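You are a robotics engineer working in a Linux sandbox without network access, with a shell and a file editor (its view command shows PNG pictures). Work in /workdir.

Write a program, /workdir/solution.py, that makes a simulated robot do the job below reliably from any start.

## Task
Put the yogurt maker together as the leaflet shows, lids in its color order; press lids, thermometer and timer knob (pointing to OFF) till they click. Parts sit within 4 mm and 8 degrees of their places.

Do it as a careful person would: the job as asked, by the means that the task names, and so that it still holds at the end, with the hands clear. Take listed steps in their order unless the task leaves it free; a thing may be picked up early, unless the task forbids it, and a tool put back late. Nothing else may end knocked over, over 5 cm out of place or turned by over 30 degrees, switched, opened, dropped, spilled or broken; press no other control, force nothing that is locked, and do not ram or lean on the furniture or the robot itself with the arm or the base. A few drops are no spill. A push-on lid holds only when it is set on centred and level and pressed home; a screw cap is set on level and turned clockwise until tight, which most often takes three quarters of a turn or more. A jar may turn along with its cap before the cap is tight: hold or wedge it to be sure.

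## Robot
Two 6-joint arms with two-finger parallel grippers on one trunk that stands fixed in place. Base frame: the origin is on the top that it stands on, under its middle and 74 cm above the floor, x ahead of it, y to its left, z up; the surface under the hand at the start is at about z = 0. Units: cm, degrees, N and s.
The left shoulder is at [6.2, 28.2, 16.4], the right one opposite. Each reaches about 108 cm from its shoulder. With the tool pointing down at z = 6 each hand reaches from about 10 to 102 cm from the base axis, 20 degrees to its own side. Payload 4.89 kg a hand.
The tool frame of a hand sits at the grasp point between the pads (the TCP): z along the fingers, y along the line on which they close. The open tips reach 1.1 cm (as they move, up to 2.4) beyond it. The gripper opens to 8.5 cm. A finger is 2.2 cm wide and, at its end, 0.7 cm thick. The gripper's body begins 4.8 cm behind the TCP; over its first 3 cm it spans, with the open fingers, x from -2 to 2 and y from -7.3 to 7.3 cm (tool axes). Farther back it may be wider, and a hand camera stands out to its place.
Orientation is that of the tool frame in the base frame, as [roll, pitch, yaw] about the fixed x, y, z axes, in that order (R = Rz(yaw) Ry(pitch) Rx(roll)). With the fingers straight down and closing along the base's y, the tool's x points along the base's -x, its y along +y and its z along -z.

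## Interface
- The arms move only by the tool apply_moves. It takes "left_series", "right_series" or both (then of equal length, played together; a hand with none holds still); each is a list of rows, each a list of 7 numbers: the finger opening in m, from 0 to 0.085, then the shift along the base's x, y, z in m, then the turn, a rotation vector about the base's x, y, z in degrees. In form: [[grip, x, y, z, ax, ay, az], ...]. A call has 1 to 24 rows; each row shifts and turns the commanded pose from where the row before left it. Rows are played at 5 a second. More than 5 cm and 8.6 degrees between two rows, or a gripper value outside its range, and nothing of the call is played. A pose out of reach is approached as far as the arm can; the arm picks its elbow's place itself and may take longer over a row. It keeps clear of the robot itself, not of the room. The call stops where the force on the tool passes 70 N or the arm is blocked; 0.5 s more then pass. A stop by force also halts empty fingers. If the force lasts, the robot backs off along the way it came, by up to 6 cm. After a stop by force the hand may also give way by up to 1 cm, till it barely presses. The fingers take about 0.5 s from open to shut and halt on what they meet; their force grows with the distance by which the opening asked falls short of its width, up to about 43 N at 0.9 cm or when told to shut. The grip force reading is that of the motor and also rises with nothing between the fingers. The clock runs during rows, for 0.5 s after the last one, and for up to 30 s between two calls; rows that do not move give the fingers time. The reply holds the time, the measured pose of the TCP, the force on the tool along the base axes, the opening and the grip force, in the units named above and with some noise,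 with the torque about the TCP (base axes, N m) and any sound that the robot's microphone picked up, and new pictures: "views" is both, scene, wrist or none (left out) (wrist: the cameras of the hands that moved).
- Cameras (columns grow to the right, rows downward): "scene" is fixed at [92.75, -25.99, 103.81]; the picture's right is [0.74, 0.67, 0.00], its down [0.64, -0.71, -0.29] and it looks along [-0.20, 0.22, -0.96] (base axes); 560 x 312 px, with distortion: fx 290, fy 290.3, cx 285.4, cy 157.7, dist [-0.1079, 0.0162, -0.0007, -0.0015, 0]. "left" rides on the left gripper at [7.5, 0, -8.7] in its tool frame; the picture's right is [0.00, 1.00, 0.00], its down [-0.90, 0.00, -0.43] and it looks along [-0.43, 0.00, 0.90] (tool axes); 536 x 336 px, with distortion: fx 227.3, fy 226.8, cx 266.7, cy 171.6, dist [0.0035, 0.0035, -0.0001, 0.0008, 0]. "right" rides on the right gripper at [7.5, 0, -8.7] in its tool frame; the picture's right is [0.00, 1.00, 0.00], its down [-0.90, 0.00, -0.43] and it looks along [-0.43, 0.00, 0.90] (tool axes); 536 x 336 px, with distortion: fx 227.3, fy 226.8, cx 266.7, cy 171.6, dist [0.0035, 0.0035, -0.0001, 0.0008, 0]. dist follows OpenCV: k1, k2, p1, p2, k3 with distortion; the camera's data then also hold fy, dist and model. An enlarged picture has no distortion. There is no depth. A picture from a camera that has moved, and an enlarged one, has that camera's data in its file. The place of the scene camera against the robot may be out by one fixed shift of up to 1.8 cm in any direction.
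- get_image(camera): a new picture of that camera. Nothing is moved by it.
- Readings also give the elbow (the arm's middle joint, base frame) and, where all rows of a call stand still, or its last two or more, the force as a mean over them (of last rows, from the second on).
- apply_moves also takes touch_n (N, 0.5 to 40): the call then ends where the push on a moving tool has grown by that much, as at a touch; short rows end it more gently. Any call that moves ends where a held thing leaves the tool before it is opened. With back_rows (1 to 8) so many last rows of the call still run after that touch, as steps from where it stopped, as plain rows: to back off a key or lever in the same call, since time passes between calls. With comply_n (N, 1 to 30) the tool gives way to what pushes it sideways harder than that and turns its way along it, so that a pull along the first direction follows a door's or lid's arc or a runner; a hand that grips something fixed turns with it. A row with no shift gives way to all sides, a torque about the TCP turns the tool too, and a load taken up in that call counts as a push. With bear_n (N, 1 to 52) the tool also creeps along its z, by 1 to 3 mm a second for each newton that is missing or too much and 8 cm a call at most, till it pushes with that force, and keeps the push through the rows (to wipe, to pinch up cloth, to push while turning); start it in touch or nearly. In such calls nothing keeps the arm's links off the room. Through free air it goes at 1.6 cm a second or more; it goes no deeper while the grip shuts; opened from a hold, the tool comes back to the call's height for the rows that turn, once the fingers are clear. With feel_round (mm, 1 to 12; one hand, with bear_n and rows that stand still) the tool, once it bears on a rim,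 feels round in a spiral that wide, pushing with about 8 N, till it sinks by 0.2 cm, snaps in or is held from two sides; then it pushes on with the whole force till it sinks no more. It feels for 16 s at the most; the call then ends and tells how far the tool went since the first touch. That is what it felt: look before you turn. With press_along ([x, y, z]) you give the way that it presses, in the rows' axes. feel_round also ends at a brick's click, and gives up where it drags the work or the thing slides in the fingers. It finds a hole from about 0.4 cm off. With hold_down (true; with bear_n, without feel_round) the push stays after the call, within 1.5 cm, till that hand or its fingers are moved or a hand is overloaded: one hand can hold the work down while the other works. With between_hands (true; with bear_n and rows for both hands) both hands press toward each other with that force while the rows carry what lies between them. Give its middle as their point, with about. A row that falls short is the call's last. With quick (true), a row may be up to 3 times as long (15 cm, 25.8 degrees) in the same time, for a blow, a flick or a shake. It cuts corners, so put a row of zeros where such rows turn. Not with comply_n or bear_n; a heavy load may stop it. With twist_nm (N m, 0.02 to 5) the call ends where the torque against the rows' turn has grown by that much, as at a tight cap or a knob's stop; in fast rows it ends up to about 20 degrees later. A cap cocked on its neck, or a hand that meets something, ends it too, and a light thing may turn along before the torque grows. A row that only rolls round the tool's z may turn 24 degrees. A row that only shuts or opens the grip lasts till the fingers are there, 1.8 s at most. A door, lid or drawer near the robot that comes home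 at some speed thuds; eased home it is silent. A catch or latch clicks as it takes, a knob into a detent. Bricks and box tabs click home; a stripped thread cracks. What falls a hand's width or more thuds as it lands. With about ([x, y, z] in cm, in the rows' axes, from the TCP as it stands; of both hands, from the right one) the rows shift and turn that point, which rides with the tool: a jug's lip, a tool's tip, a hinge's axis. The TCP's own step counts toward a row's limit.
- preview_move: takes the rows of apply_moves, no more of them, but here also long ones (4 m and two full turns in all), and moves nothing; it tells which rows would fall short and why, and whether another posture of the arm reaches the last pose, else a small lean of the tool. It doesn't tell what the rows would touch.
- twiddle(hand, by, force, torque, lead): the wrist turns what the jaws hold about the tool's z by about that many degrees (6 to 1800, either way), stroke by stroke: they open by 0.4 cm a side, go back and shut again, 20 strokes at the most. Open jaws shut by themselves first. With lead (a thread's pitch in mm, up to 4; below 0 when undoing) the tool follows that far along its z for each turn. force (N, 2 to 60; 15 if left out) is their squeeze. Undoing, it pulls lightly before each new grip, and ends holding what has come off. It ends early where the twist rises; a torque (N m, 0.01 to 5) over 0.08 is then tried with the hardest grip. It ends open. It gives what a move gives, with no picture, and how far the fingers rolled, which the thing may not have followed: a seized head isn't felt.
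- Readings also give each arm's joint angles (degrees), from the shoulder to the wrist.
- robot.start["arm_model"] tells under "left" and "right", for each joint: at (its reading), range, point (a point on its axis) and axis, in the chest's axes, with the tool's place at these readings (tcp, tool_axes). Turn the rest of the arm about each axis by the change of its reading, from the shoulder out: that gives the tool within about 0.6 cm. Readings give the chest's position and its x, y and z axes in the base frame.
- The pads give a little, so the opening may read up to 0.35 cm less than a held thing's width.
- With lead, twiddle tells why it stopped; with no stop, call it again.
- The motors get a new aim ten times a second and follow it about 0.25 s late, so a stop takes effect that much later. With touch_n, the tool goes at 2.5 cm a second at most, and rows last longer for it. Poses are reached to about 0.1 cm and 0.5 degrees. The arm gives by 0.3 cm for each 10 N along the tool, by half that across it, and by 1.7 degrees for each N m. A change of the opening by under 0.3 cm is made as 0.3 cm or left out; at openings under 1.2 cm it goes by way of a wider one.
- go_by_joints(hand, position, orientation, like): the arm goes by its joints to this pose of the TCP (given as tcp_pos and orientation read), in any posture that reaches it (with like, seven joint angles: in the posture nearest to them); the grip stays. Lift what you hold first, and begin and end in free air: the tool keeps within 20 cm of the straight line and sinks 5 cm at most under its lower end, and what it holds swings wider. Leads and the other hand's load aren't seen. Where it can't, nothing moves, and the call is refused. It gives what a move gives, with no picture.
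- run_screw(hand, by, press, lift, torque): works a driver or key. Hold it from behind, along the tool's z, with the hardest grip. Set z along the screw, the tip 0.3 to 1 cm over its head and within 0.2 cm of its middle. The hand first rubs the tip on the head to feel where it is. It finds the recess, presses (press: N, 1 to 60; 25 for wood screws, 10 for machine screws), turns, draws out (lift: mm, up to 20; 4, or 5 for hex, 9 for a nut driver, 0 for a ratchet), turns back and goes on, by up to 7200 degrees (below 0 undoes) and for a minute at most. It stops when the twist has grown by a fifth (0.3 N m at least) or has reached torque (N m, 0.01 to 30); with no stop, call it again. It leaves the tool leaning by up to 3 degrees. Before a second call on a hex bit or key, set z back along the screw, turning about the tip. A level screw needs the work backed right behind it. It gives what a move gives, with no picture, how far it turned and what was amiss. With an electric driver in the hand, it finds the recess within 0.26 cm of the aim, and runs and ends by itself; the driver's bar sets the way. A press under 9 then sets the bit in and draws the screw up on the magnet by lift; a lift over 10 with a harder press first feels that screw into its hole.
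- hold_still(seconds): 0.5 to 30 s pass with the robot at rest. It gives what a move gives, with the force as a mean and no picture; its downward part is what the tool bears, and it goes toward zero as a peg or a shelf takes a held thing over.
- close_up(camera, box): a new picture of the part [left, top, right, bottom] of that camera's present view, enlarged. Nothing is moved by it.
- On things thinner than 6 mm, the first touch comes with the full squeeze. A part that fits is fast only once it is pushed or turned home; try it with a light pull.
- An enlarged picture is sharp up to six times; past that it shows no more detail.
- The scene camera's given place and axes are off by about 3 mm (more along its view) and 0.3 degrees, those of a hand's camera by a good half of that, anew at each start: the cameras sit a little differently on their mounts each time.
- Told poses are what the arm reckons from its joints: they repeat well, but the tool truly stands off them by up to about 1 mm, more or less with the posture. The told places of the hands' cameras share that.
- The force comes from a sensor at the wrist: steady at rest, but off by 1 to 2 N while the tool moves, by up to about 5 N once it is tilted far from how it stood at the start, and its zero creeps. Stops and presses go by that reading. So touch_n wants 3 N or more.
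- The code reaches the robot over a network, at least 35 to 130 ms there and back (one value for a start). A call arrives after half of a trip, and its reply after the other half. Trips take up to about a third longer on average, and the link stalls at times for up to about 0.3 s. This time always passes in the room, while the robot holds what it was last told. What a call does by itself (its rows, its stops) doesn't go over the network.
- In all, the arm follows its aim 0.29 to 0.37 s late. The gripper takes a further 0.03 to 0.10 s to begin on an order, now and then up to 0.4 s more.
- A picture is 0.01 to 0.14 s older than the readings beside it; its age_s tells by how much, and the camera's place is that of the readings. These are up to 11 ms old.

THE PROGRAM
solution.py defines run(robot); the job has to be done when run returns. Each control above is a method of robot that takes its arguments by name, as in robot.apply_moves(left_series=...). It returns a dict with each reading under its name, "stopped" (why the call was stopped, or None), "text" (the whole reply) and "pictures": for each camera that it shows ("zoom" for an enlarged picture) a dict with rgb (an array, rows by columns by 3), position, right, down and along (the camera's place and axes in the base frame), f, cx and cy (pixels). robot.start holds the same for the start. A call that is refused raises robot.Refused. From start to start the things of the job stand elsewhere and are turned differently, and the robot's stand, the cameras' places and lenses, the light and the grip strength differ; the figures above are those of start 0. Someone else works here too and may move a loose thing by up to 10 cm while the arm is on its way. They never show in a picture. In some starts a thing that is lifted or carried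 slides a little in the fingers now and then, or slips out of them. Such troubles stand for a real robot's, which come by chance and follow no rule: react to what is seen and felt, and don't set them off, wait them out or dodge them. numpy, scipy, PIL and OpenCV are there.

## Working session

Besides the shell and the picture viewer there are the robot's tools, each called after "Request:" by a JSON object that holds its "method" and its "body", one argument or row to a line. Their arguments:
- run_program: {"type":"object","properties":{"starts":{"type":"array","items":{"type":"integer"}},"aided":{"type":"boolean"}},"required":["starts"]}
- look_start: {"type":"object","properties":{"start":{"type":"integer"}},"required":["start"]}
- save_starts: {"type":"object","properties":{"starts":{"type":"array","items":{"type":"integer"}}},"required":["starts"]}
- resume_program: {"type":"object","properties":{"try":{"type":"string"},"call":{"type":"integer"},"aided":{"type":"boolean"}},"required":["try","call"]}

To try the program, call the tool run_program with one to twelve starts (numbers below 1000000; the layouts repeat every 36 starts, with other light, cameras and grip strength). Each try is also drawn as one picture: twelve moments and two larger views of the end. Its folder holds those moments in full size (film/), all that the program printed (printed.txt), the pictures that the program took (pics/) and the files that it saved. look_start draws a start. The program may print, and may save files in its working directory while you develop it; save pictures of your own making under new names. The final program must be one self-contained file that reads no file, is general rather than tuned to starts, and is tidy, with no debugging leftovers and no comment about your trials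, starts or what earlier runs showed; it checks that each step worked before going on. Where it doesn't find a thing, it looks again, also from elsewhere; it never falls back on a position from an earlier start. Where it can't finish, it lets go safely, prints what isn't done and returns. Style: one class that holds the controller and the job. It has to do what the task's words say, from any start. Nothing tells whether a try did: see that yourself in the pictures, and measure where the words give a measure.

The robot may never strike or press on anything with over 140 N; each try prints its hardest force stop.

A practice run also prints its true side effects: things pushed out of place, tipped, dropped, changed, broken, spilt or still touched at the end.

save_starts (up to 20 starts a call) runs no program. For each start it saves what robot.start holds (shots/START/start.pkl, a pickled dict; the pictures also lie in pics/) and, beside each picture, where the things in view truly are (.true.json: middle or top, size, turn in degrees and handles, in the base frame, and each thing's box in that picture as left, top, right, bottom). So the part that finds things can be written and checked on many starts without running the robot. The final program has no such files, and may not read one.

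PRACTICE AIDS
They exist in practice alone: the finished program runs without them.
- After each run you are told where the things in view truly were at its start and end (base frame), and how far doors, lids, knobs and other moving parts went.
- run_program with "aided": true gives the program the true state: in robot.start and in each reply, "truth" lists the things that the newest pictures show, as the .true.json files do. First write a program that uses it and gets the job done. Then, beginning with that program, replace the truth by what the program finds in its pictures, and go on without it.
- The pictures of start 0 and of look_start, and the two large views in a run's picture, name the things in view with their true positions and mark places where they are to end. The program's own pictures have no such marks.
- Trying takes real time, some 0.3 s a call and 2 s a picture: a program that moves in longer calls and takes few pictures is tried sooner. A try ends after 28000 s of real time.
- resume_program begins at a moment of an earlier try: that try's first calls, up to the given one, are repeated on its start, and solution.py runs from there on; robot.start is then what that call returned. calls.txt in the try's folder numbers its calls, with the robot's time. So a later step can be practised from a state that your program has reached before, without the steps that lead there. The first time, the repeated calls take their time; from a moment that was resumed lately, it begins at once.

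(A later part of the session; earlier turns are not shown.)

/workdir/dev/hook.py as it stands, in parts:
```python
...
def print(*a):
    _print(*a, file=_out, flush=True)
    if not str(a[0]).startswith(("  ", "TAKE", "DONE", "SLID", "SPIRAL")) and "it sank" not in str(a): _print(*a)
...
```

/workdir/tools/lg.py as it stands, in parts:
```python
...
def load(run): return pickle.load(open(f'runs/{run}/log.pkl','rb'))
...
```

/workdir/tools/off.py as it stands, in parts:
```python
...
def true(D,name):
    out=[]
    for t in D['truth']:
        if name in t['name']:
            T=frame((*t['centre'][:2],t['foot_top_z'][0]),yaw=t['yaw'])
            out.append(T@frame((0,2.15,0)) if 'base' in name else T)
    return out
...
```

```bash
cd /workdir && cat tools/leaf.py; python3 tools/leaf.py runs/036_start*; grep -n "STOP" -B12 -A6 runs/036_start120/log.txt | cut -c1-200
```

```text
import cv2,glob,sys,numpy as np
sift=cv2.SIFT_create(contrastThreshold=0.01)
def feats(im):
    g=cv2.resize(cv2.cvtColor(im,cv2.COLOR_BGR2GRAY),None,fx=3,fy=3,interpolation=cv2.INTER_CUBIC); return sift.detectAndCompute(g,None)
ref=cv2.imread('runs/022_start17/film/00_0s.png'); m=np.zeros(ref.shape[:2],np.uint8)
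Q=np.float32([[212,28],[392,20],[388,128],[232,140]])
k0,d0=feats(ref); keep=[i for i,k in enumerate(k0) if cv2.pointPolygonTest(Q,(k.pt[0]/3,k.pt[1]/3),False)>0]
k0=[k0[i] for i in keep]; d0=d0[keep]
def corners(f):
    k,d=feats(cv2.imread(f)); M=[a for a,b in cv2.BFMatcher().knnMatch(d0,d,k=2) if a.distance<.8*b.distance]
    if len(M)<8: return None
    H,inl=cv2.findHomography(np.float32([k0[a.queryIdx].pt for a in M])/3,np.float32([k[a.trainIdx].pt for a in M])/3,cv2.RANSAC,1.0)
    return cv2.perspectiveTransform(Q[None],H)[0] if H is not None and inl.sum()>25 else None
for r in sys.argv[1:]:
    f=sorted(glob.glob(r+'/film/*.png')); C=[corners(x) for x in f]; ok=[c for c in C if c is not None]
    print(r[5:], ' '.join('-' if c is None else f"{np.linalg.norm((c-ok[0])[2:],axis=1).max()/3.9:.1f}" for c in C))
036_start102 0.0 - 0.1 0.4 0.3 0.3 0.1 0.0 - - 0.2 1.3
036_start110 0.0 - 0.3 0.4 0.3 0.1 0.1 0.1 0.1 0.1 0.8 0.7
036_start117 0.0 0.2 0.2 0.1 0.5 0.1 0.7 0.4 0.2 0.6 0.4 0.4
036_start119 0.0 - 0.1 0.4 0.1 0.1 0.2 0.3 0.3 0.2 0.3 0.1
036_start120 0.0 0.3 0.1 0.3 0.2 0.2 0.2 0.1 - - - -
036_start122 0.0 0.3 0.2 0.1 - 2.1 0.2 - 0.2 0.2 0.2 0.1
175-  #76 c258 sight thermometer at [72.33 31.02  2.71] yaw 131.2 tilt 61.8 m0.32 s1.00 
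176-  #76 c258 sight thermometer at [74.33 29.8   2.2 ] yaw 65.3 tilt 90.0 m0.53 s1.00 
177-  #76 c258 sight thermometer at [74.36 29.79  2.16] yaw 65.7 tilt 88.9 m0.54 s1.00 
178-  #77 c260 search-sight red lid at [67.08 16.58  0.5 ] yaw 0.0 tilt 0.0 m0.98 s0.00 
179-  #77 c260 sight red lid at [67.13 16.56  0.5 ] yaw 0.0 tilt 0.0 m0.96 s1.00 
180-TAKE red lid c260 t=421.5 yaw 0 lean 0 room 0.76
181-  #78 c263 take red lid at [67.08 16.54  0.5 ] yaw 0.0 tilt 0.0 m1.00 s1.00 
182-  #79 c267 take red lid at [67.09 16.57  0.5 ] yaw 0.0 tilt 0.0 m0.97 s0.73 
183-  gap 5.28 held [0.01 0.04 2.27]
184-  #80 c270 check_load red lid at [ 67.35 -15.47  13.02] yaw 99.8 tilt 0.2 m0.81 s0.72 
185-  load [-0.05  0.01 -0.  ] [-0.  0. -0.] gap 5.28
186-  #81 c271 find_seat jar at [ 68.02 -18.97   2.19] yaw 92.7 tilt 0.0 m0.82 s1.00 
187:STOP c272 440.4 stopped in row 2 (left hand): the arm was blocked (upper arm on something outside); the commanded pose is now the measured one
188-Trying again: the arm was stopped: stopped in row 2 (left hand): the arm was blocked (upper arm on something outside); the commanded pose is now the measured one
189-  c275 sink left -0.03 F [0.6, -0.9, 0.7] T [0.19, 0.06, 0.03]
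190-  #83 c285 search-survey cover at [54.46 18.08  0.5 ] yaw 90.0 tilt 0.0 m0.91 s0.00 
191-  #83 c285 search-survey red lid at [67.08 16.58  0.5 ] yaw 0.0 tilt 0.0 m0.97 s0.00 
192-  #83 c285 search-survey red lid at [75.08 24.33  0.5 ] yaw 0.0 tilt 0.0 m0.97 s0.00 
193-  #83 c285 search-survey yellow lid at [74.71  8.33  0.5 ] yaw 0.0 tilt 0.0 m0.99 s0.00 
```

View /workdir/runs/036_start120/film.png

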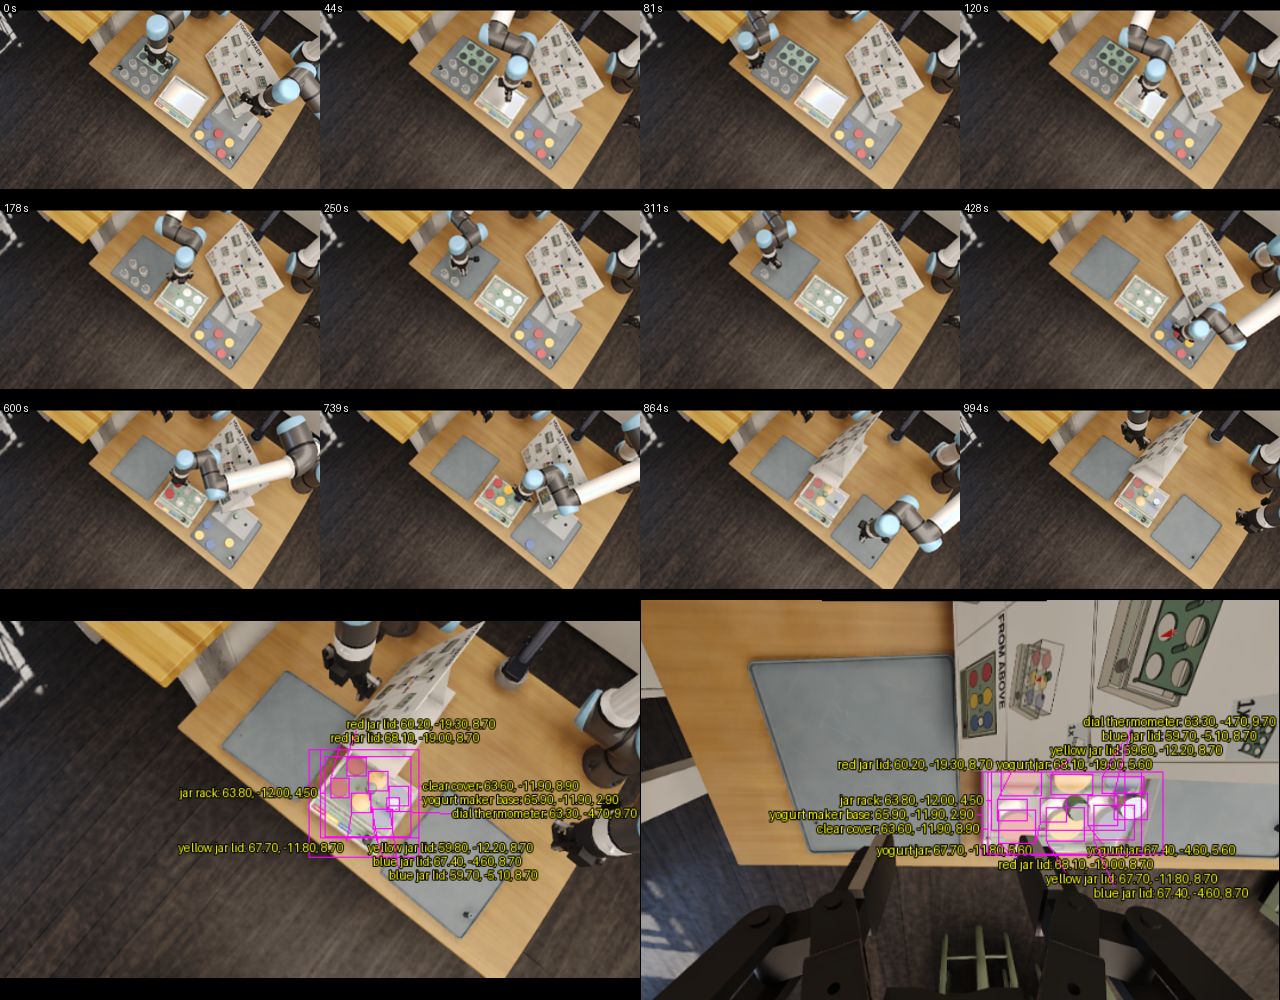

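```bash
cd /workdir && cat runs/036_start120/printed.txt | tail; ls runs/036_start120/film; grep -v "search-" runs/036_start120/log.txt | grep -n "TAKE cover" -B6 -A24 | cut -c1-180; ls runs | grep -E "_start(12|48|84|120)$"; cat tools/views.py
```

```text
Trying again: the jar is not where it was
STOP c272 440.4 stopped in row 2 (left hand): the arm was blocked (upper arm on something outside); the commanded pose is now the measured one
Trying again: the arm was stopped: stopped in row 2 (left hand): the arm was blocked (upper arm on something outside); the commanded pose is now the measured one
00_0s.png
01_44s.png
02_81s.png
03_120s.png
04_178s.png
05_250s.png
06_311s.png
07_428s.png
08_600s.png
09_739s.png
10_864s.png
11_994s.png
243-  HEARD 789.0 ['heard: snap']
244-  c508 press peak 22.5 dz -0.29 snapped True
245-DONE blue lid c508 t=791.2 in base [ 7.28 -4.03  7.96]
246-  #129 c510 check_base base at [ 63.71 -11.93   0.  ] yaw 92.8 tilt 0.0 m0.74 s0.74 
247-  #129 c510 check_base base at [ 63.71 -11.93   0.  ] yaw 92.8 tilt 0.0 m0.74 s0.74 
248-  #130 c512 sight cover at [54.27 17.87  0.5 ] yaw 88.5 tilt 0.0 m1.00 s1.00 
249:TAKE cover c512 t=798.6 yaw -91 lean 0 room 9.00
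250-  #131 c515 take cover at [54.28 17.87  0.5 ] yaw 88.6 tilt 0.0 m0.98 s1.00 
251-  #132 c519 take cover at [54.27 17.89  0.5 ] yaw 88.6 tilt 0.0 m0.99 s0.72 
252-  gap 3.01 held [-0.08 -0.03  8.33]
253-  #133 c522 check_load cover at [ 63.79 -12.08  11.2 ] yaw 93.4 tilt 0.6 m0.42 s0.73 
254-  #133 c522 check_load cover at [ 63.8  -11.93  11.34] yaw 92.4 tilt 0.6 m0.56 s0.72 
255-  #133 c522 check_load cover at [ 63.75 -10.96  11.36] yaw 92.4 tilt 8.8 m0.81 s0.74 
256-SLID cover c522 [ 1.07  0.02 -0.16] [0.01 9.44 0.23] gap 3.01
257-  #134 c525 check_load cover at [ 63.74 -11.91   6.43] yaw 92.8 tilt 0.2 m0.81 s0.76 
258-  load [-0.01  0.05 -0.  ] [ 0.    0.   -0.26] gap 3.01
259-  c531 sink left 0.05 F [1.2, -0.5, -2.8] T [0.2, 0.1, 0.08]
260-  #135 c534 put cover at [ 63.73 -11.9    5.05] yaw 93.5 tilt 0.0 m0.76 s1.00 
261-DONE cover c534 t=827.9 in base [ 0.03 -0.02  5.05]
262-  #138 c540 sight thermometer at [73.8  28.68  2.2 ] yaw -114.6 tilt 90.0 m0.75 s1.00 
263-  #138 c540 sight thermometer at [73.74 28.57  2.38] yaw -115.3 tilt 85.9 m0.67 s1.00 
264-  #138 c540 sight thermometer at [73.4  30.68  0.5 ] yaw -178.3 tilt 180.0 m0.37 s1.00 
265-  #138 c540 sight thermometer at [73.34 30.67  0.47] yaw -170.5 tilt 178.8 m0.39 s1.00 
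266-  #138 c540 sight thermometer at [72.61 30.52  1.  ] yaw -20.2 tilt 145.0 m0.28 s1.00 
267-  #138 c540 sight thermometer at [72.69 30.82  1.51] yaw -24.9 tilt 142.1 m0.34 s1.00 
268-  #138 c540 sight thermometer at [73.73 28.72  2.2 ] yaw -116.4 tilt 90.0 m0.60 s1.00 
269-  #138 c540 sight thermometer at [73.8  28.68  2.19] yaw 65.3 tilt 90.9 m0.74 s1.00 
270-TAKE thermometer c540 t=840.7 yaw 65 lean 0 room -0.06
271-  #139 c543 take thermometer at [73.79 28.66  2.2 ] yaw -113.9 tilt 90.0 m0.75 s1.00 
272-  #140 c547 take thermometer at [73.77 28.67  2.2 ] yaw -112.2 tilt 90.0 m0.80 s0.70 
273-  gap 0.38 held [3.53 0.04 1.83]
007_start12
020_start12
022_start12
024_start12
025_start12
026_start12
036_start120
import sys,pickle,cv2,numpy as np
sys.path.insert(0,'tools'); from mont import mont
L=pickle.load(open(sys.argv[1]+'/log.pkl','rb')); ims=[]
for i in map(int,sys.argv[2:]):
    e=next(e for e in L if e['index']==i); ims+=[np.ascontiguousarray(np.asarray(v['picture']['rgb'])[...,::-1]) for v in e['views']]
mont(ims,'v/a.png',3,0.9)
```

```bash
cd /workdir && python3 tools/mont.py v/a.png 2 1.3 runs/036_start120/film/00_* runs/036_start120/film/07_* runs/036_start120/film/09_* runs/036_start120/film/10_*; cat tools/mont.py
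```

```text
import sys, cv2, numpy as np
def mont(files,out,cols=3,scale=1.0,label=True):
    ims=[]
    for f in files:
        im=cv2.imread(f) if isinstance(f,str) else f
        im=cv2.resize(im,None,fx=scale,fy=scale,interpolation=cv2.INTER_CUBIC) if scale!=1 else im.copy()
        if label and isinstance(f,str):
            t='/'.join(f.split('/')[-3:]).replace('/pics','')
            cv2.putText(im,t,(3,12),0,0.4,(0,0,0),3);cv2.putText(im,t,(3,12),0,0.4,(0,255,255),1)
        ims.append(im)
    h=max(i.shape[0] for i in ims);w=max(i.shape[1] for i in ims)
    rows=(len(ims)+cols-1)//cols
    M=np.zeros((rows*h,cols*w,3),np.uint8)
    for k,i in enumerate(ims):
        M[(k//cols)*h:(k//cols)*h+i.shape[0],(k%cols)*w:(k%cols)*w+i.shape[1]]=i
    cv2.imwrite(out,M)
if __name__=='__main__':
    mont(sys.argv[4:],sys.argv[1],int(sys.argv[2]),float(sys.argv[3]))
```

View /workdir/v/a.png

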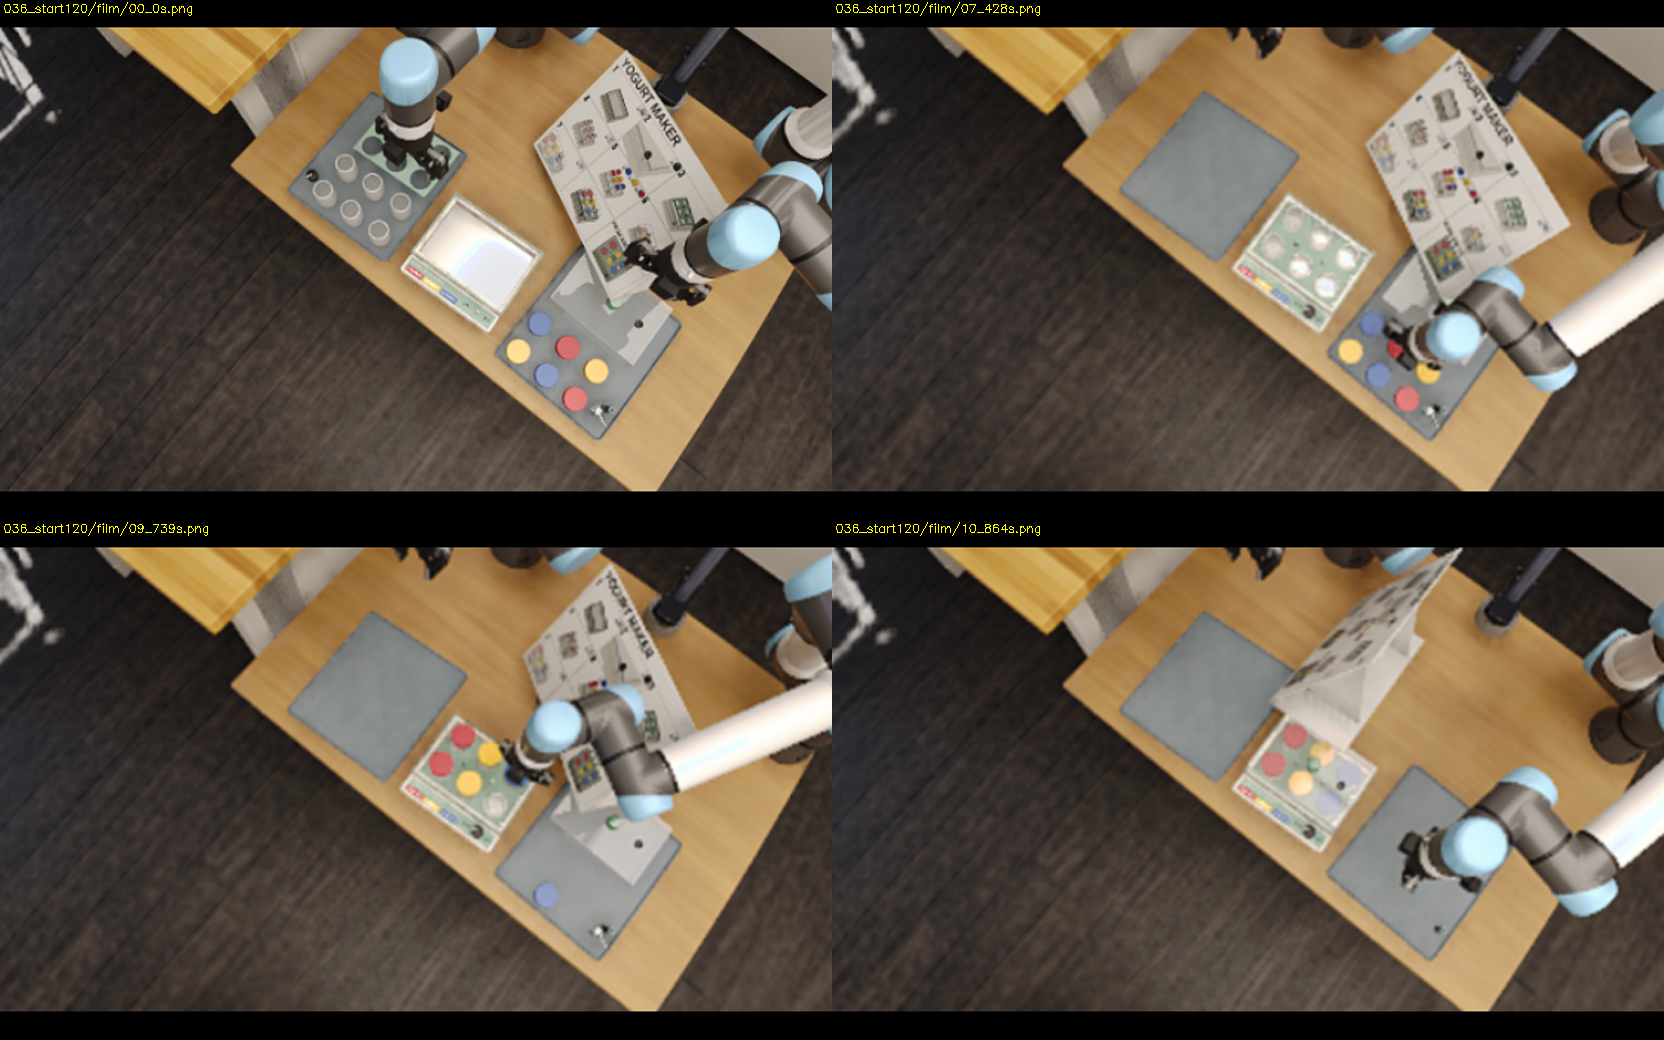

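```bash
cd /workdir && ls runs | sed 's/_start.*//' | uniq -c | tail -22 | tr '\n' ' '; python3 tools/leaf.py runs/034_* runs/035_* 2>&1; python3 - <<'EOF'
import pickle
s=pickle.load(open('shots/12/start.pkl','rb')); print(s.keys()); 
import pprint; pprint.pprint(s['arm_model']['left'],width=200)
print({k:v for k,v in s['pictures']['scene'].items() if k!='rgb'})
EOF
ls shots | tr '\n' ' '; cat shots/12/pics/*scene*.true.json | head -c 1500
```

```text
      1 019       6 020       4 021       8 022       1 023       1 024       1 025      10 026       2 027       1 028       2 029       3 030       3 031       1 032       1 033       9 034      10 035       6 036       4 037       6 038       1 039       6 040 034_start88 0.0 - 3.4 3.5 3.5 3.5 3.4 - 3.4 3.5 3.5 3.4
034_start91 0.0 0.2 0.1 0.3 0.3 0.2 0.1 0.2 - 0.8 1.0 0.9
034_start92 0.0 0.4 0.2 0.2 0.3 0.3 0.3 0.2 0.4 0.5 0.3 0.2
034_start93 0.0 0.4 0.1 0.2 0.4 0.3 0.3 0.2 0.1 0.2 0.2 0.1
034_start94 0.0 1.8 2.0 1.7 1.9 1.9 2.0 1.7 2.1 1.9 1.9 1.9
034_start95 0.0 - 0.2 0.2 0.4 0.4 0.2 0.1 0.4 0.4 0.5 0.1
034_start97 0.0 - 0.1 0.2 0.1 0.1 - - 0.1 - - 0.0
034_start98 0.0 - 0.9 2.0 1.5 1.0 1.1 1.2 1.1 1.1 1.1 1.1
034_start99 0.0 0.1 0.1 - - 0.5 0.4 0.6 0.1 0.0 0.1 0.1
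035_start100 0.0 - 0.4 0.3 0.3 0.3 - 0.4 - - - 0.0
035_start101 0.0 0.4 0.1 0.2 0.3 0.3 0.3 0.3 - 0.2 0.5 0.0
035_start102 0.0 0.2 0.1 0.1 1.7 0.2 0.1 0.8 0.5 0.1 0.3 0.0
035_start103 0.0 - 0.2 1.6 0.1 0.4 - - - 0.2 0.7 0.1
035_start104 0.0 - 0.1 0.2 0.1 0.2 0.1 0.2 - - 0.1 0.0
035_start105 0.0 0.4 0.1 0.2 0.1 0.3 0.3 0.5 0.3 0.1 0.5 0.1
035_start106 0.0 - 0.2 0.5 0.4 0.4 0.2 0.1 0.2 - 0.3 0.6
035_start107 0.0 - 0.2 0.2 0.2 0.1 0.4 0.1 - 0.5 0.2 0.0
035_start108 0.0 - 0.2 0.3 0.2 0.2 0.3 0.4 0.4 0.4 0.2 0.2
035_start109 0.0 - 0.9 1.2 1.1 1.2 1.0 1.2 1.1 - 0.9 1.2
dict_keys(['stopped', 'text', 'time_s', 'left_tcp_pos', 'left_orientation', 'left_wrist_force', 'left_ft_torque', 'left_finger_gap', 'left_grip_force', 'left_joint angles', 'left_elbow', 'right_tcp_pos', 'right_orientation', 'right_wrist_force', 'right_ft_torque', 'right_finger_gap', 'right_grip_force', 'right_joint angles', 'right_elbow', 'chest position', 'chest axes', 'pictures', 'arm_model'])
{'at': [8.03, -1.29, 0.01, 98.5, 97.22, 89.97, 8.06],
 'axis': [[0.0, 0.0, -1.0], [0.1397, 0.9902, 0.0], [0.0, 0.0, 0.0], [0.1397, 0.9902, 0.0], [-0.1397, -0.9902, 0.0], [0.9902, -0.1397, 0.0002], [-0.0001, 0.0005, 1.0]],
 'point': [[6.0, 42.0, 0.0], [4.07, 28.34, 0.0], [4.07, 28.34, 0.0], [4.96, 41.44, 42.49], [43.46, 36.01, 37.57], [41.69, 23.43, 37.57], [51.59, 22.03, 27.58]],
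 'range': [[-170.0, 170.0], [-95.0, 112.0], [0.0, 0.0], [2.0, 164.0], [-66.0, 273.0], [-170.0, 170.0], [-175.0, 175.0]],
 'slides': [False, False, False, False, False, False, False],
 'tcp': [51.59, 22.02, 13.37],
 'tool_axes': [[-1.0, -0.0005, -0.0001], [-0.0005, 1.0, -0.0005], [0.0001, -0.0005, -1.0]]}
{'position': array([ 89.84, -11.47, 113.19]), 'right': array([-0.3537,  0.9354,  0.    ]), 'down': array([ 0.9092,  0.3438, -0.2349]), 'along': array([-0.2197, -0.0831, -0.972 ]), 'f': 361.6, 'cx': 285.4, 'cy': 157.7, 'fy': 361.9, 'dist': array([-0.1079,  0.0162, -0.0007, -0.0015,  0.    ]), 'model': 'radial', 'age_s': 0.106}
0 1 10 11 12 13 14 15 16 17 19 2 20 21 22 23 24 25 26 27 28 29 3 30 31 32 33 34 35 36 37 4 5 53 54 6 7 8 9 {"time_s": 0.0, "things": [{"name": "yogurt maker base", "centre": [65.9, -11.9, 2.9], "size": [24.0, 21.3, 5.7], "yaw": 93.0, "tilt": 0, "foot_top_z": [0.0, 5.7], "box": [269, 127, 363, 218]}, {"name": "jar rack", "centre": [53.9, -40.7, 2.8], "size": [21.2, 14.2, 4.6], "yaw": 93.0, "tilt": 0, "foot_top_z": [0.5, 5.1], "box": [208, 81, 281, 139]}, {"name": "yogurt jar", "centre": [74.6, -47.6, 3.9], "size": [4.8, 4.8, 6.8], "yaw": 93.0, "tilt": 0, "foot_top_z": [0.5, 7.3], "box": [190, 149, 209, 167]}, {"name": "yogurt jar", "centre": [66.7, -47.9, 3.9], "size": [4.8, 4.8, 6.8], "yaw": 93.0, "tilt": 0, "foot_top_z": [0.5, 7.3], "box": [199, 125, 217, 145]}, {"name": "yogurt jar", "centre": [74.3, -39.7, 3.9], "size": [4.8, 4.8, 6.8], "yaw": 93.0, "tilt": 0, "foot_top_z": [0.5, 7.3], "box": [214, 156, 232, 175]}, {"name": "yogurt jar", "centre": [66.4, -40.0, 3.9], "size": [4.8, 4.8, 6.8], "yaw": 93.0, "tilt": 0, "foot_top_z": [0.5, 7.3], "box": [222, 133, 240, 152]}, {"name": "yogurt jar", "centre": [73.9, -31.8, 3.9], "size": [4.8, 4.8, 6.8],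 "yaw": 93.0, "tilt": 0, "foot_top_z": [0.5, 7.3], "box": [238, 164, 255, 183]}, {"name": "yogurt jar", "centre": [66.0, -32.2, 3.9], "size": [4.8, 4.8, 6.8], "yaw": 93.0, "tilt": 0, "foot_top_z": [0.5, 7.3], "box": [246, 140, 263, 159]}, {"name": "clear cover", "centre": [54.3, 17.8, 4.4], "size": [22.8, 15.8, 7.7], "yaw": 88.0, "tilt": 0, "foot_top_z": [0.5, 8.2], "box": [373, 139, 460, 208]}, {"name": "red jar lid", "centre": [67.1, 
```

```bash
cd /workdir && cat > tools/leaf3.py <<'EOF'
import cv2,glob,sys,pickle,json,numpy as np
from scipy.optimize import least_squares
sift=cv2.SIFT_create(contrastThreshold=0.01)
def feats(im):
    g=cv2.resize(cv2.cvtColor(im,cv2.COLOR_BGR2GRAY),None,fx=3,fy=3,interpolation=cv2.INTER_CUBIC); return sift.detectAndCompute(g,None)
def K(p): return np.array([[p['f'],0,p['cx']],[0,p['fy'],p['cy']],[0,0,1]])
def und(p): return cv2.undistort(np.ascontiguousarray(p['rgb'][...,::-1]),K(p),np.array(p['dist']))
def scene(n): return pickle.load(open(f'shots/{n}/start.pkl','rb'))['pictures']['scene']
def proj(p,X):
    L=(X-p['position'])@np.stack([p['right'],p['down'],p['along']],1); return L[:,:2]/L[:,2:]*(p['f'],p['fy'])+(p['cx'],p['cy'])
if __name__=='__main__':
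    im=cv2.resize(und(scene(17)),None,fx=3,fy=3,interpolation=cv2.INTER_CUBIC); cv2.imwrite('v/a.png',im)
EOF
python3 tools/leaf3.py; head -12 runs/034_start88/calls.txt | cut -c1-250
```

```text
1 1.9 s apply_moves
2 2.0 s get_image
3 4.5 s apply_moves
4 4.6 s get_image
5 8.3 s apply_moves
6 11.6 s apply_moves
7 11.7 s get_image
8 16.0 s apply_moves
9 16.1 s get_image
10 21.6 s apply_moves
11 24.0 s apply_moves
12 24.1 s get_image
```

View /workdir/v/a.png

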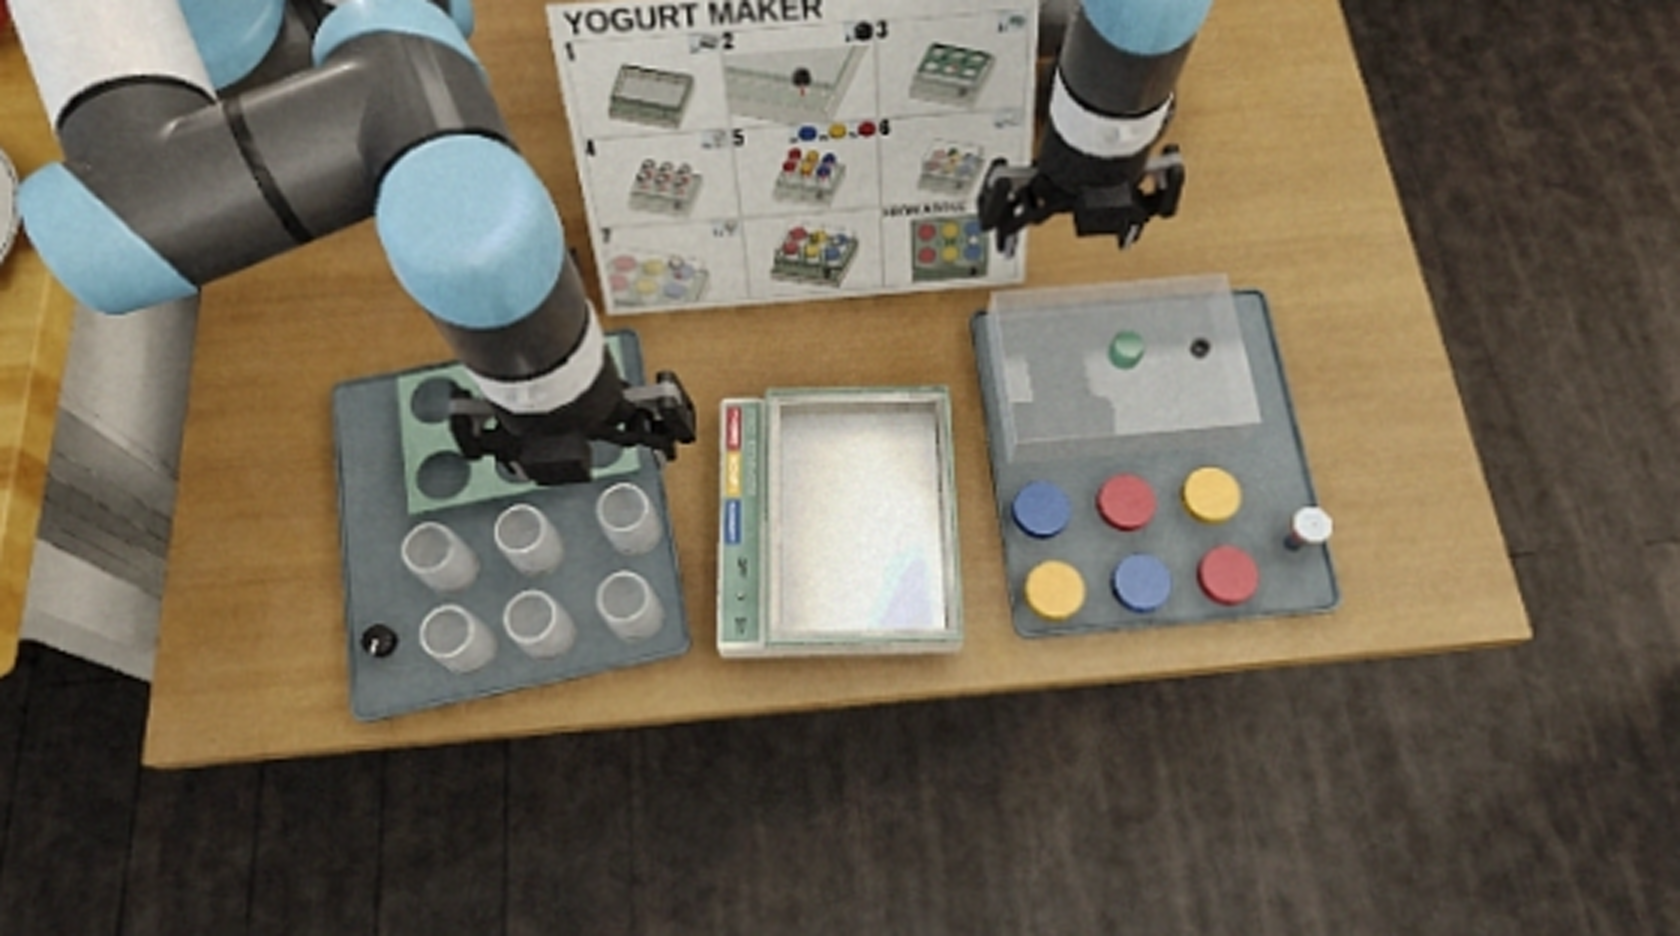

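View /workdir/runs/034_start88/film.png

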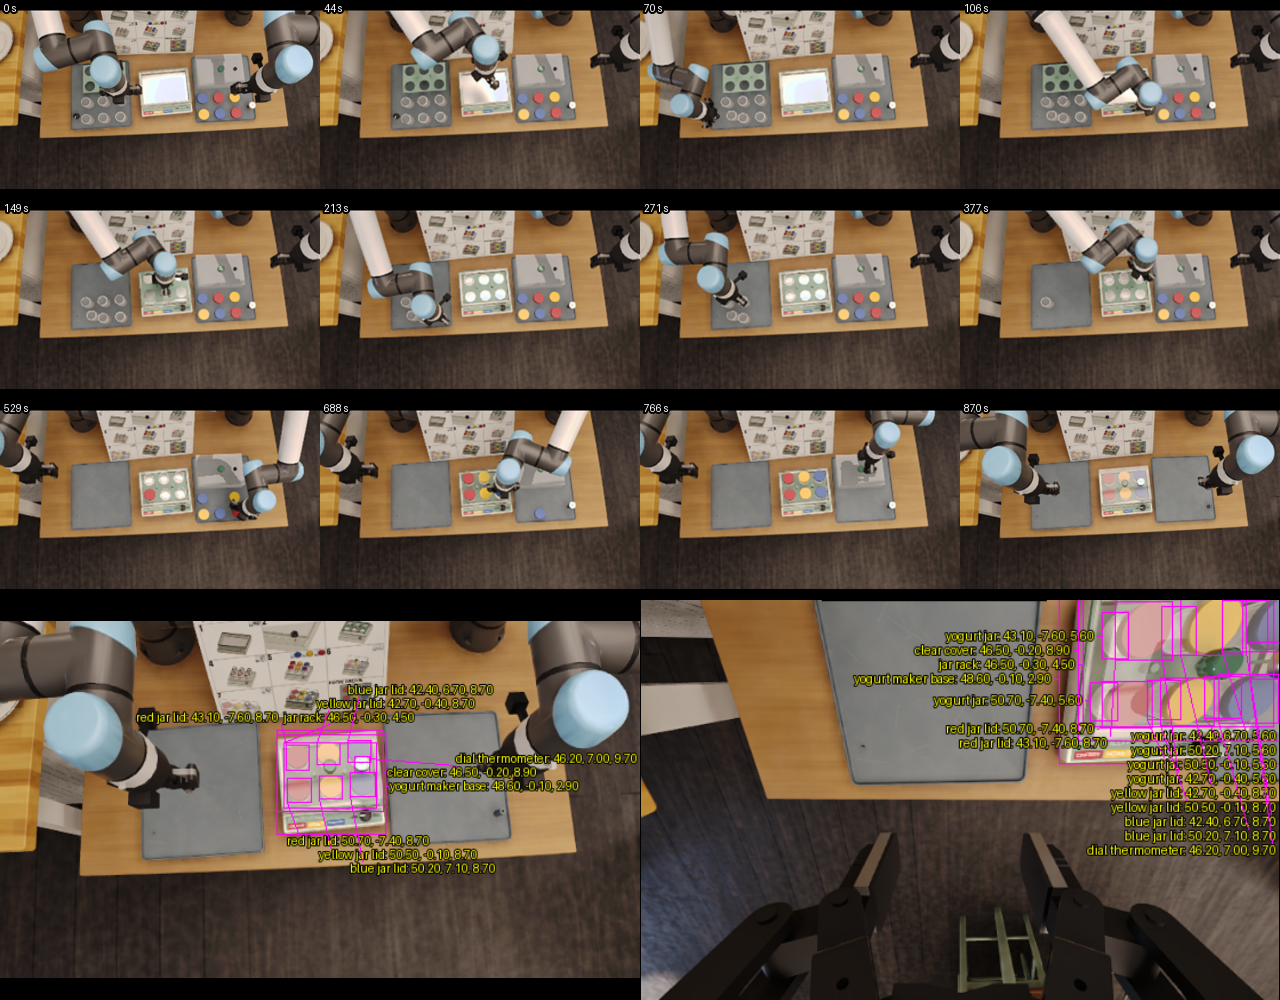

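```bash
cd /workdir && cat > tools/leaf4.py <<'EOF'
import sys; sys.path.insert(0,'tools')
from leaf3 import *
from scipy.spatial.transform import Rotation as R
def board(q,uv):
    x,y,yaw,sl=q[:4]; uv=np.asarray(uv,float)
    P=np.stack([-uv[:,1]*np.sin(sl),uv[:,0],uv[:,1]*np.cos(sl)+0.2],1)
    return P@R.from_euler('z',yaw).as_matrix().T+(x,y,0)
p=scene(17)
def res(q):
    W,H=q[4:]; c=proj(p,board(q,[(-W/2,H),(-W/2,0),(W/2,0),(W/2,H)]))*3+1
    def off(a,b,pt): d=b-a; return np.cross(d,np.array(pt)-a)/np.linalg.norm(d)
    return [*(c[0]-(547,5)),*(c[1]-(607,315)),*(c[2]-(1024,281)),off(c[2],c[3],(1037,0)),0.3*off(c[0],c[3],(620,0))]
s=least_squares(res,[40,0,0,.5,44,38]); q0=s.x; print(q0,np.degrees(q0[2:4]),s.fun)
k0,d0=feats(und(p)); W,H=q0[4:]
C=np.float32(proj(p,board(q0,[(-W/2,H),(-W/2,0),(W/2,0),(W/2,H)]))*3+1)
Hm=cv2.getPerspectiveTransform(C,np.float32([(-W/2,H),(-W/2,0),(W/2,0),(W/2,H)]))
keep=[i for i,k in enumerate(k0) if cv2.pointPolygonTest(C,k.pt,False)>0]; d0=d0[keep]
UV=cv2.perspectiveTransform(np.float32([[k0[i].pt for i in keep]]),Hm)[0]
out={}
for n in range(36):
    m=54 if n==18 else n
    p=scene(m); k,d=feats(und(p)); M=[a for a,b in cv2.BFMatcher().knnMatch(d0,d,k=2) if a.distance<.85*b.distance]
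    a=UV[[x.queryIdx for x in M]]; b=np.float32([k[x.trainIdx].pt for x in M])
    Hh,inl=cv2.findHomography(a,b,cv2.RANSAC,3.0); inl=inl[:,0]>0
    s=least_squares(lambda q:(proj(p,board([*q,q0[3]],a[inl]))*3+1-b[inl]).ravel(),q0[:3],loss='soft_l1')
    t=json.load(open(glob.glob(f'shots/{m}/pics/*scene*.true.json')[0]))['things'][0]
    out[n]=dict(q=[*s.x,q0[3]],W=W,H=H,base=t)
    print(n,inl.sum(),f"rms {np.sqrt(np.mean(s.fun**2)):.1f} leaflet {s.x[0]:.1f} {s.x[1]:.1f} yaw {np.degrees(s.x[2]):.0f} base {t['centre'][:2]} {t['yaw']} rel {s.x[0]-t['centre'][0]:.1f} {s.x[1]-t['centre'][1]:.1f}")
pickle.dump(out,open('v/leaflets.pkl','wb'))
EOF
python3 tools/leaf4.py 2>&1 | grep -v Warn
```

```text
  def off(a,b,pt): d=b-a; return np.cross(d,np.array(pt)-a)/np.linalg.norm(d)
[ 2.89294714e+01  8.19505548e+00 -5.17157963e-03  5.62014094e-01
  4.19605685e+01  2.96621081e+01] [-0.29630969 32.20103559] [-0.53147623  0.10913215  0.58602256 -0.63826792  0.67020701  0.54673487
  0.54331729  0.01352902]
0 67 rms 0.8 leaflet 42.4 -1.4 yaw -360 base [62.0, -0.7] 91.0 rel -19.6 -0.7
1 162 rms 0.9 leaflet 32.9 -11.7 yaw 360 base [51.8, -10.5] 89.0 rel -18.9 -1.2
2 173 rms 1.1 leaflet 39.3 -6.3 yaw 360 base [57.5, -5.7] 86.0 rel -18.2 -0.6
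3 171 rms 0.9 leaflet 27.0 -8.1 yaw 357 base [49.6, -7.0] 90.0 rel -22.6 -1.1
4 153 rms 1.0 leaflet 32.9 -16.0 yaw 358 base [50.7, -11.2] 81.0 rel -17.8 -4.8
5 71 rms 1.0 leaflet 39.1 3.0 yaw 361 base [58.5, 4.9] 93.0 rel -19.4 -1.9
6 140 rms 0.9 leaflet 32.1 1.5 yaw 1 base [49.7, -6.8] 92.0 rel -17.6 8.3
7 60 rms 1.0 leaflet 25.4 -6.0 yaw 360 base [50.4, -6.1] 90.0 rel -25.0 0.1
8 105 rms 1.0 leaflet 27.1 -2.2 yaw -0 base [49.4, -1.3] 95.0 rel -22.3 -0.9
9 70 rms 0.9 leaflet 32.0 4.0 yaw -0 base [57.3, 3.6] 84.0 rel -25.3 0.4
10 135 rms 0.9 leaflet 42.1 -0.6 yaw 358 base [60.9, 3.2] 87.0 rel -18.8 -3.8
11 156 rms 1.0 leaflet 35.2 -6.0 yaw 361 base [57.1, -6.6] 88.0 rel -21.9 0.6
12 230 rms 6.9 leaflet 40.0 0.9 yaw -26 base [65.9, -11.9] 93.0 rel -25.9 12.8
13 78 rms 1.5 leaflet 37.2 -10.2 yaw -360 base [59.0, -11.0] 90.0 rel -21.8 0.8
14 126 rms 0.9 leaflet 36.3 4.1 yaw 0 base [60.5, 4.4] 87.0 rel -24.2 -0.3
15 150 rms 1.0 leaflet 27.4 3.6 yaw -0 base [48.0, 3.5] -87.0 rel -20.6 0.1
16 169 rms 1.1 leaflet 25.7 -5.9 yaw 359 base [48.6, -0.1] 93.0 rel -22.9 -5.8
17 1114 rms 0.0 leaflet 28.9 8.2 yaw -0 base [52.0, 8.9] -4.0 rel -23.1 -0.7
18 153 rms 9.3 leaflet 41.5 -2.9 yaw 391 base [64.8, -1.4] 90.0 rel -23.3 -1.5
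19 118 rms 1.1 leaflet 32.1 6.3 yaw 359 base [54.0, 4.0] 90.0 rel -21.9 2.3
20 105 rms 1.0 leaflet 42.3 -2.5 yaw 358 base [66.2, -1.9] 88.0 rel -23.9 -0.6
21 33 rms 1.9 leaflet 32.2 -7.5 yaw 361 base [56.0, -6.6] 89.0 rel -23.8 -0.9
22 178 rms 1.0 leaflet 26.1 -11.8 yaw 360 base [52.5, -11.8] 89.0 rel -26.4 0.0
23 115 rms 1.0 leaflet 39.1 -2.0 yaw 359 base [60.9, -0.5] 89.0 rel -21.8 -1.5
24 95 rms 0.9 leaflet 26.7 4.9 yaw -0 base [48.8, -2.3] -179.0 rel -22.1 7.2
25 97 rms 1.2 leaflet 34.0 0.6 yaw 2 base [53.5, 3.6] 88.0 rel -19.5 -3.0
26 177 rms 1.0 leaflet 34.8 -6.4 yaw 360 base [55.3, -5.3] 93.0 rel -20.5 -1.1
27 66 rms 1.6 leaflet 41.6 -1.0 yaw -1 base [65.3, -1.6] 87.0 rel -23.7 0.6
28 171 rms 0.9 leaflet 34.6 0.7 yaw 2 base [57.0, 4.2] 2.0 rel -22.4 -3.5
29 68 rms 1.1 leaflet 42.0 -0.0 yaw -2 base [65.5, -2.2] 1.0 rel -23.5 2.2
30 67 rms 1.2 leaflet 32.0 4.1 yaw -0 base [52.8, 5.0] 89.0 rel -20.8 -0.9
31 185 rms 1.1 leaflet 43.3 2.7 yaw 363 base [65.8, 4.2] 89.0 rel -22.5 -1.5
32 77 rms 0.9 leaflet 43.5 -0.4 yaw 359 base [66.0, -0.6] 89.0 rel -22.5 0.2
33 184 rms 1.0 leaflet 38.0 -5.8 yaw 359 base [61.9, -2.3] -7.0 rel -23.9 -3.5
34 193 rms 0.9 leaflet 33.7 7.0 yaw -3 base [55.7, 9.4] 85.0 rel -22.0 -2.4
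35 58 rms 0.7 leaflet 42.5 0.3 yaw -0 base [62.1, -1.1] -6.0 rel -19.6 1.4
```

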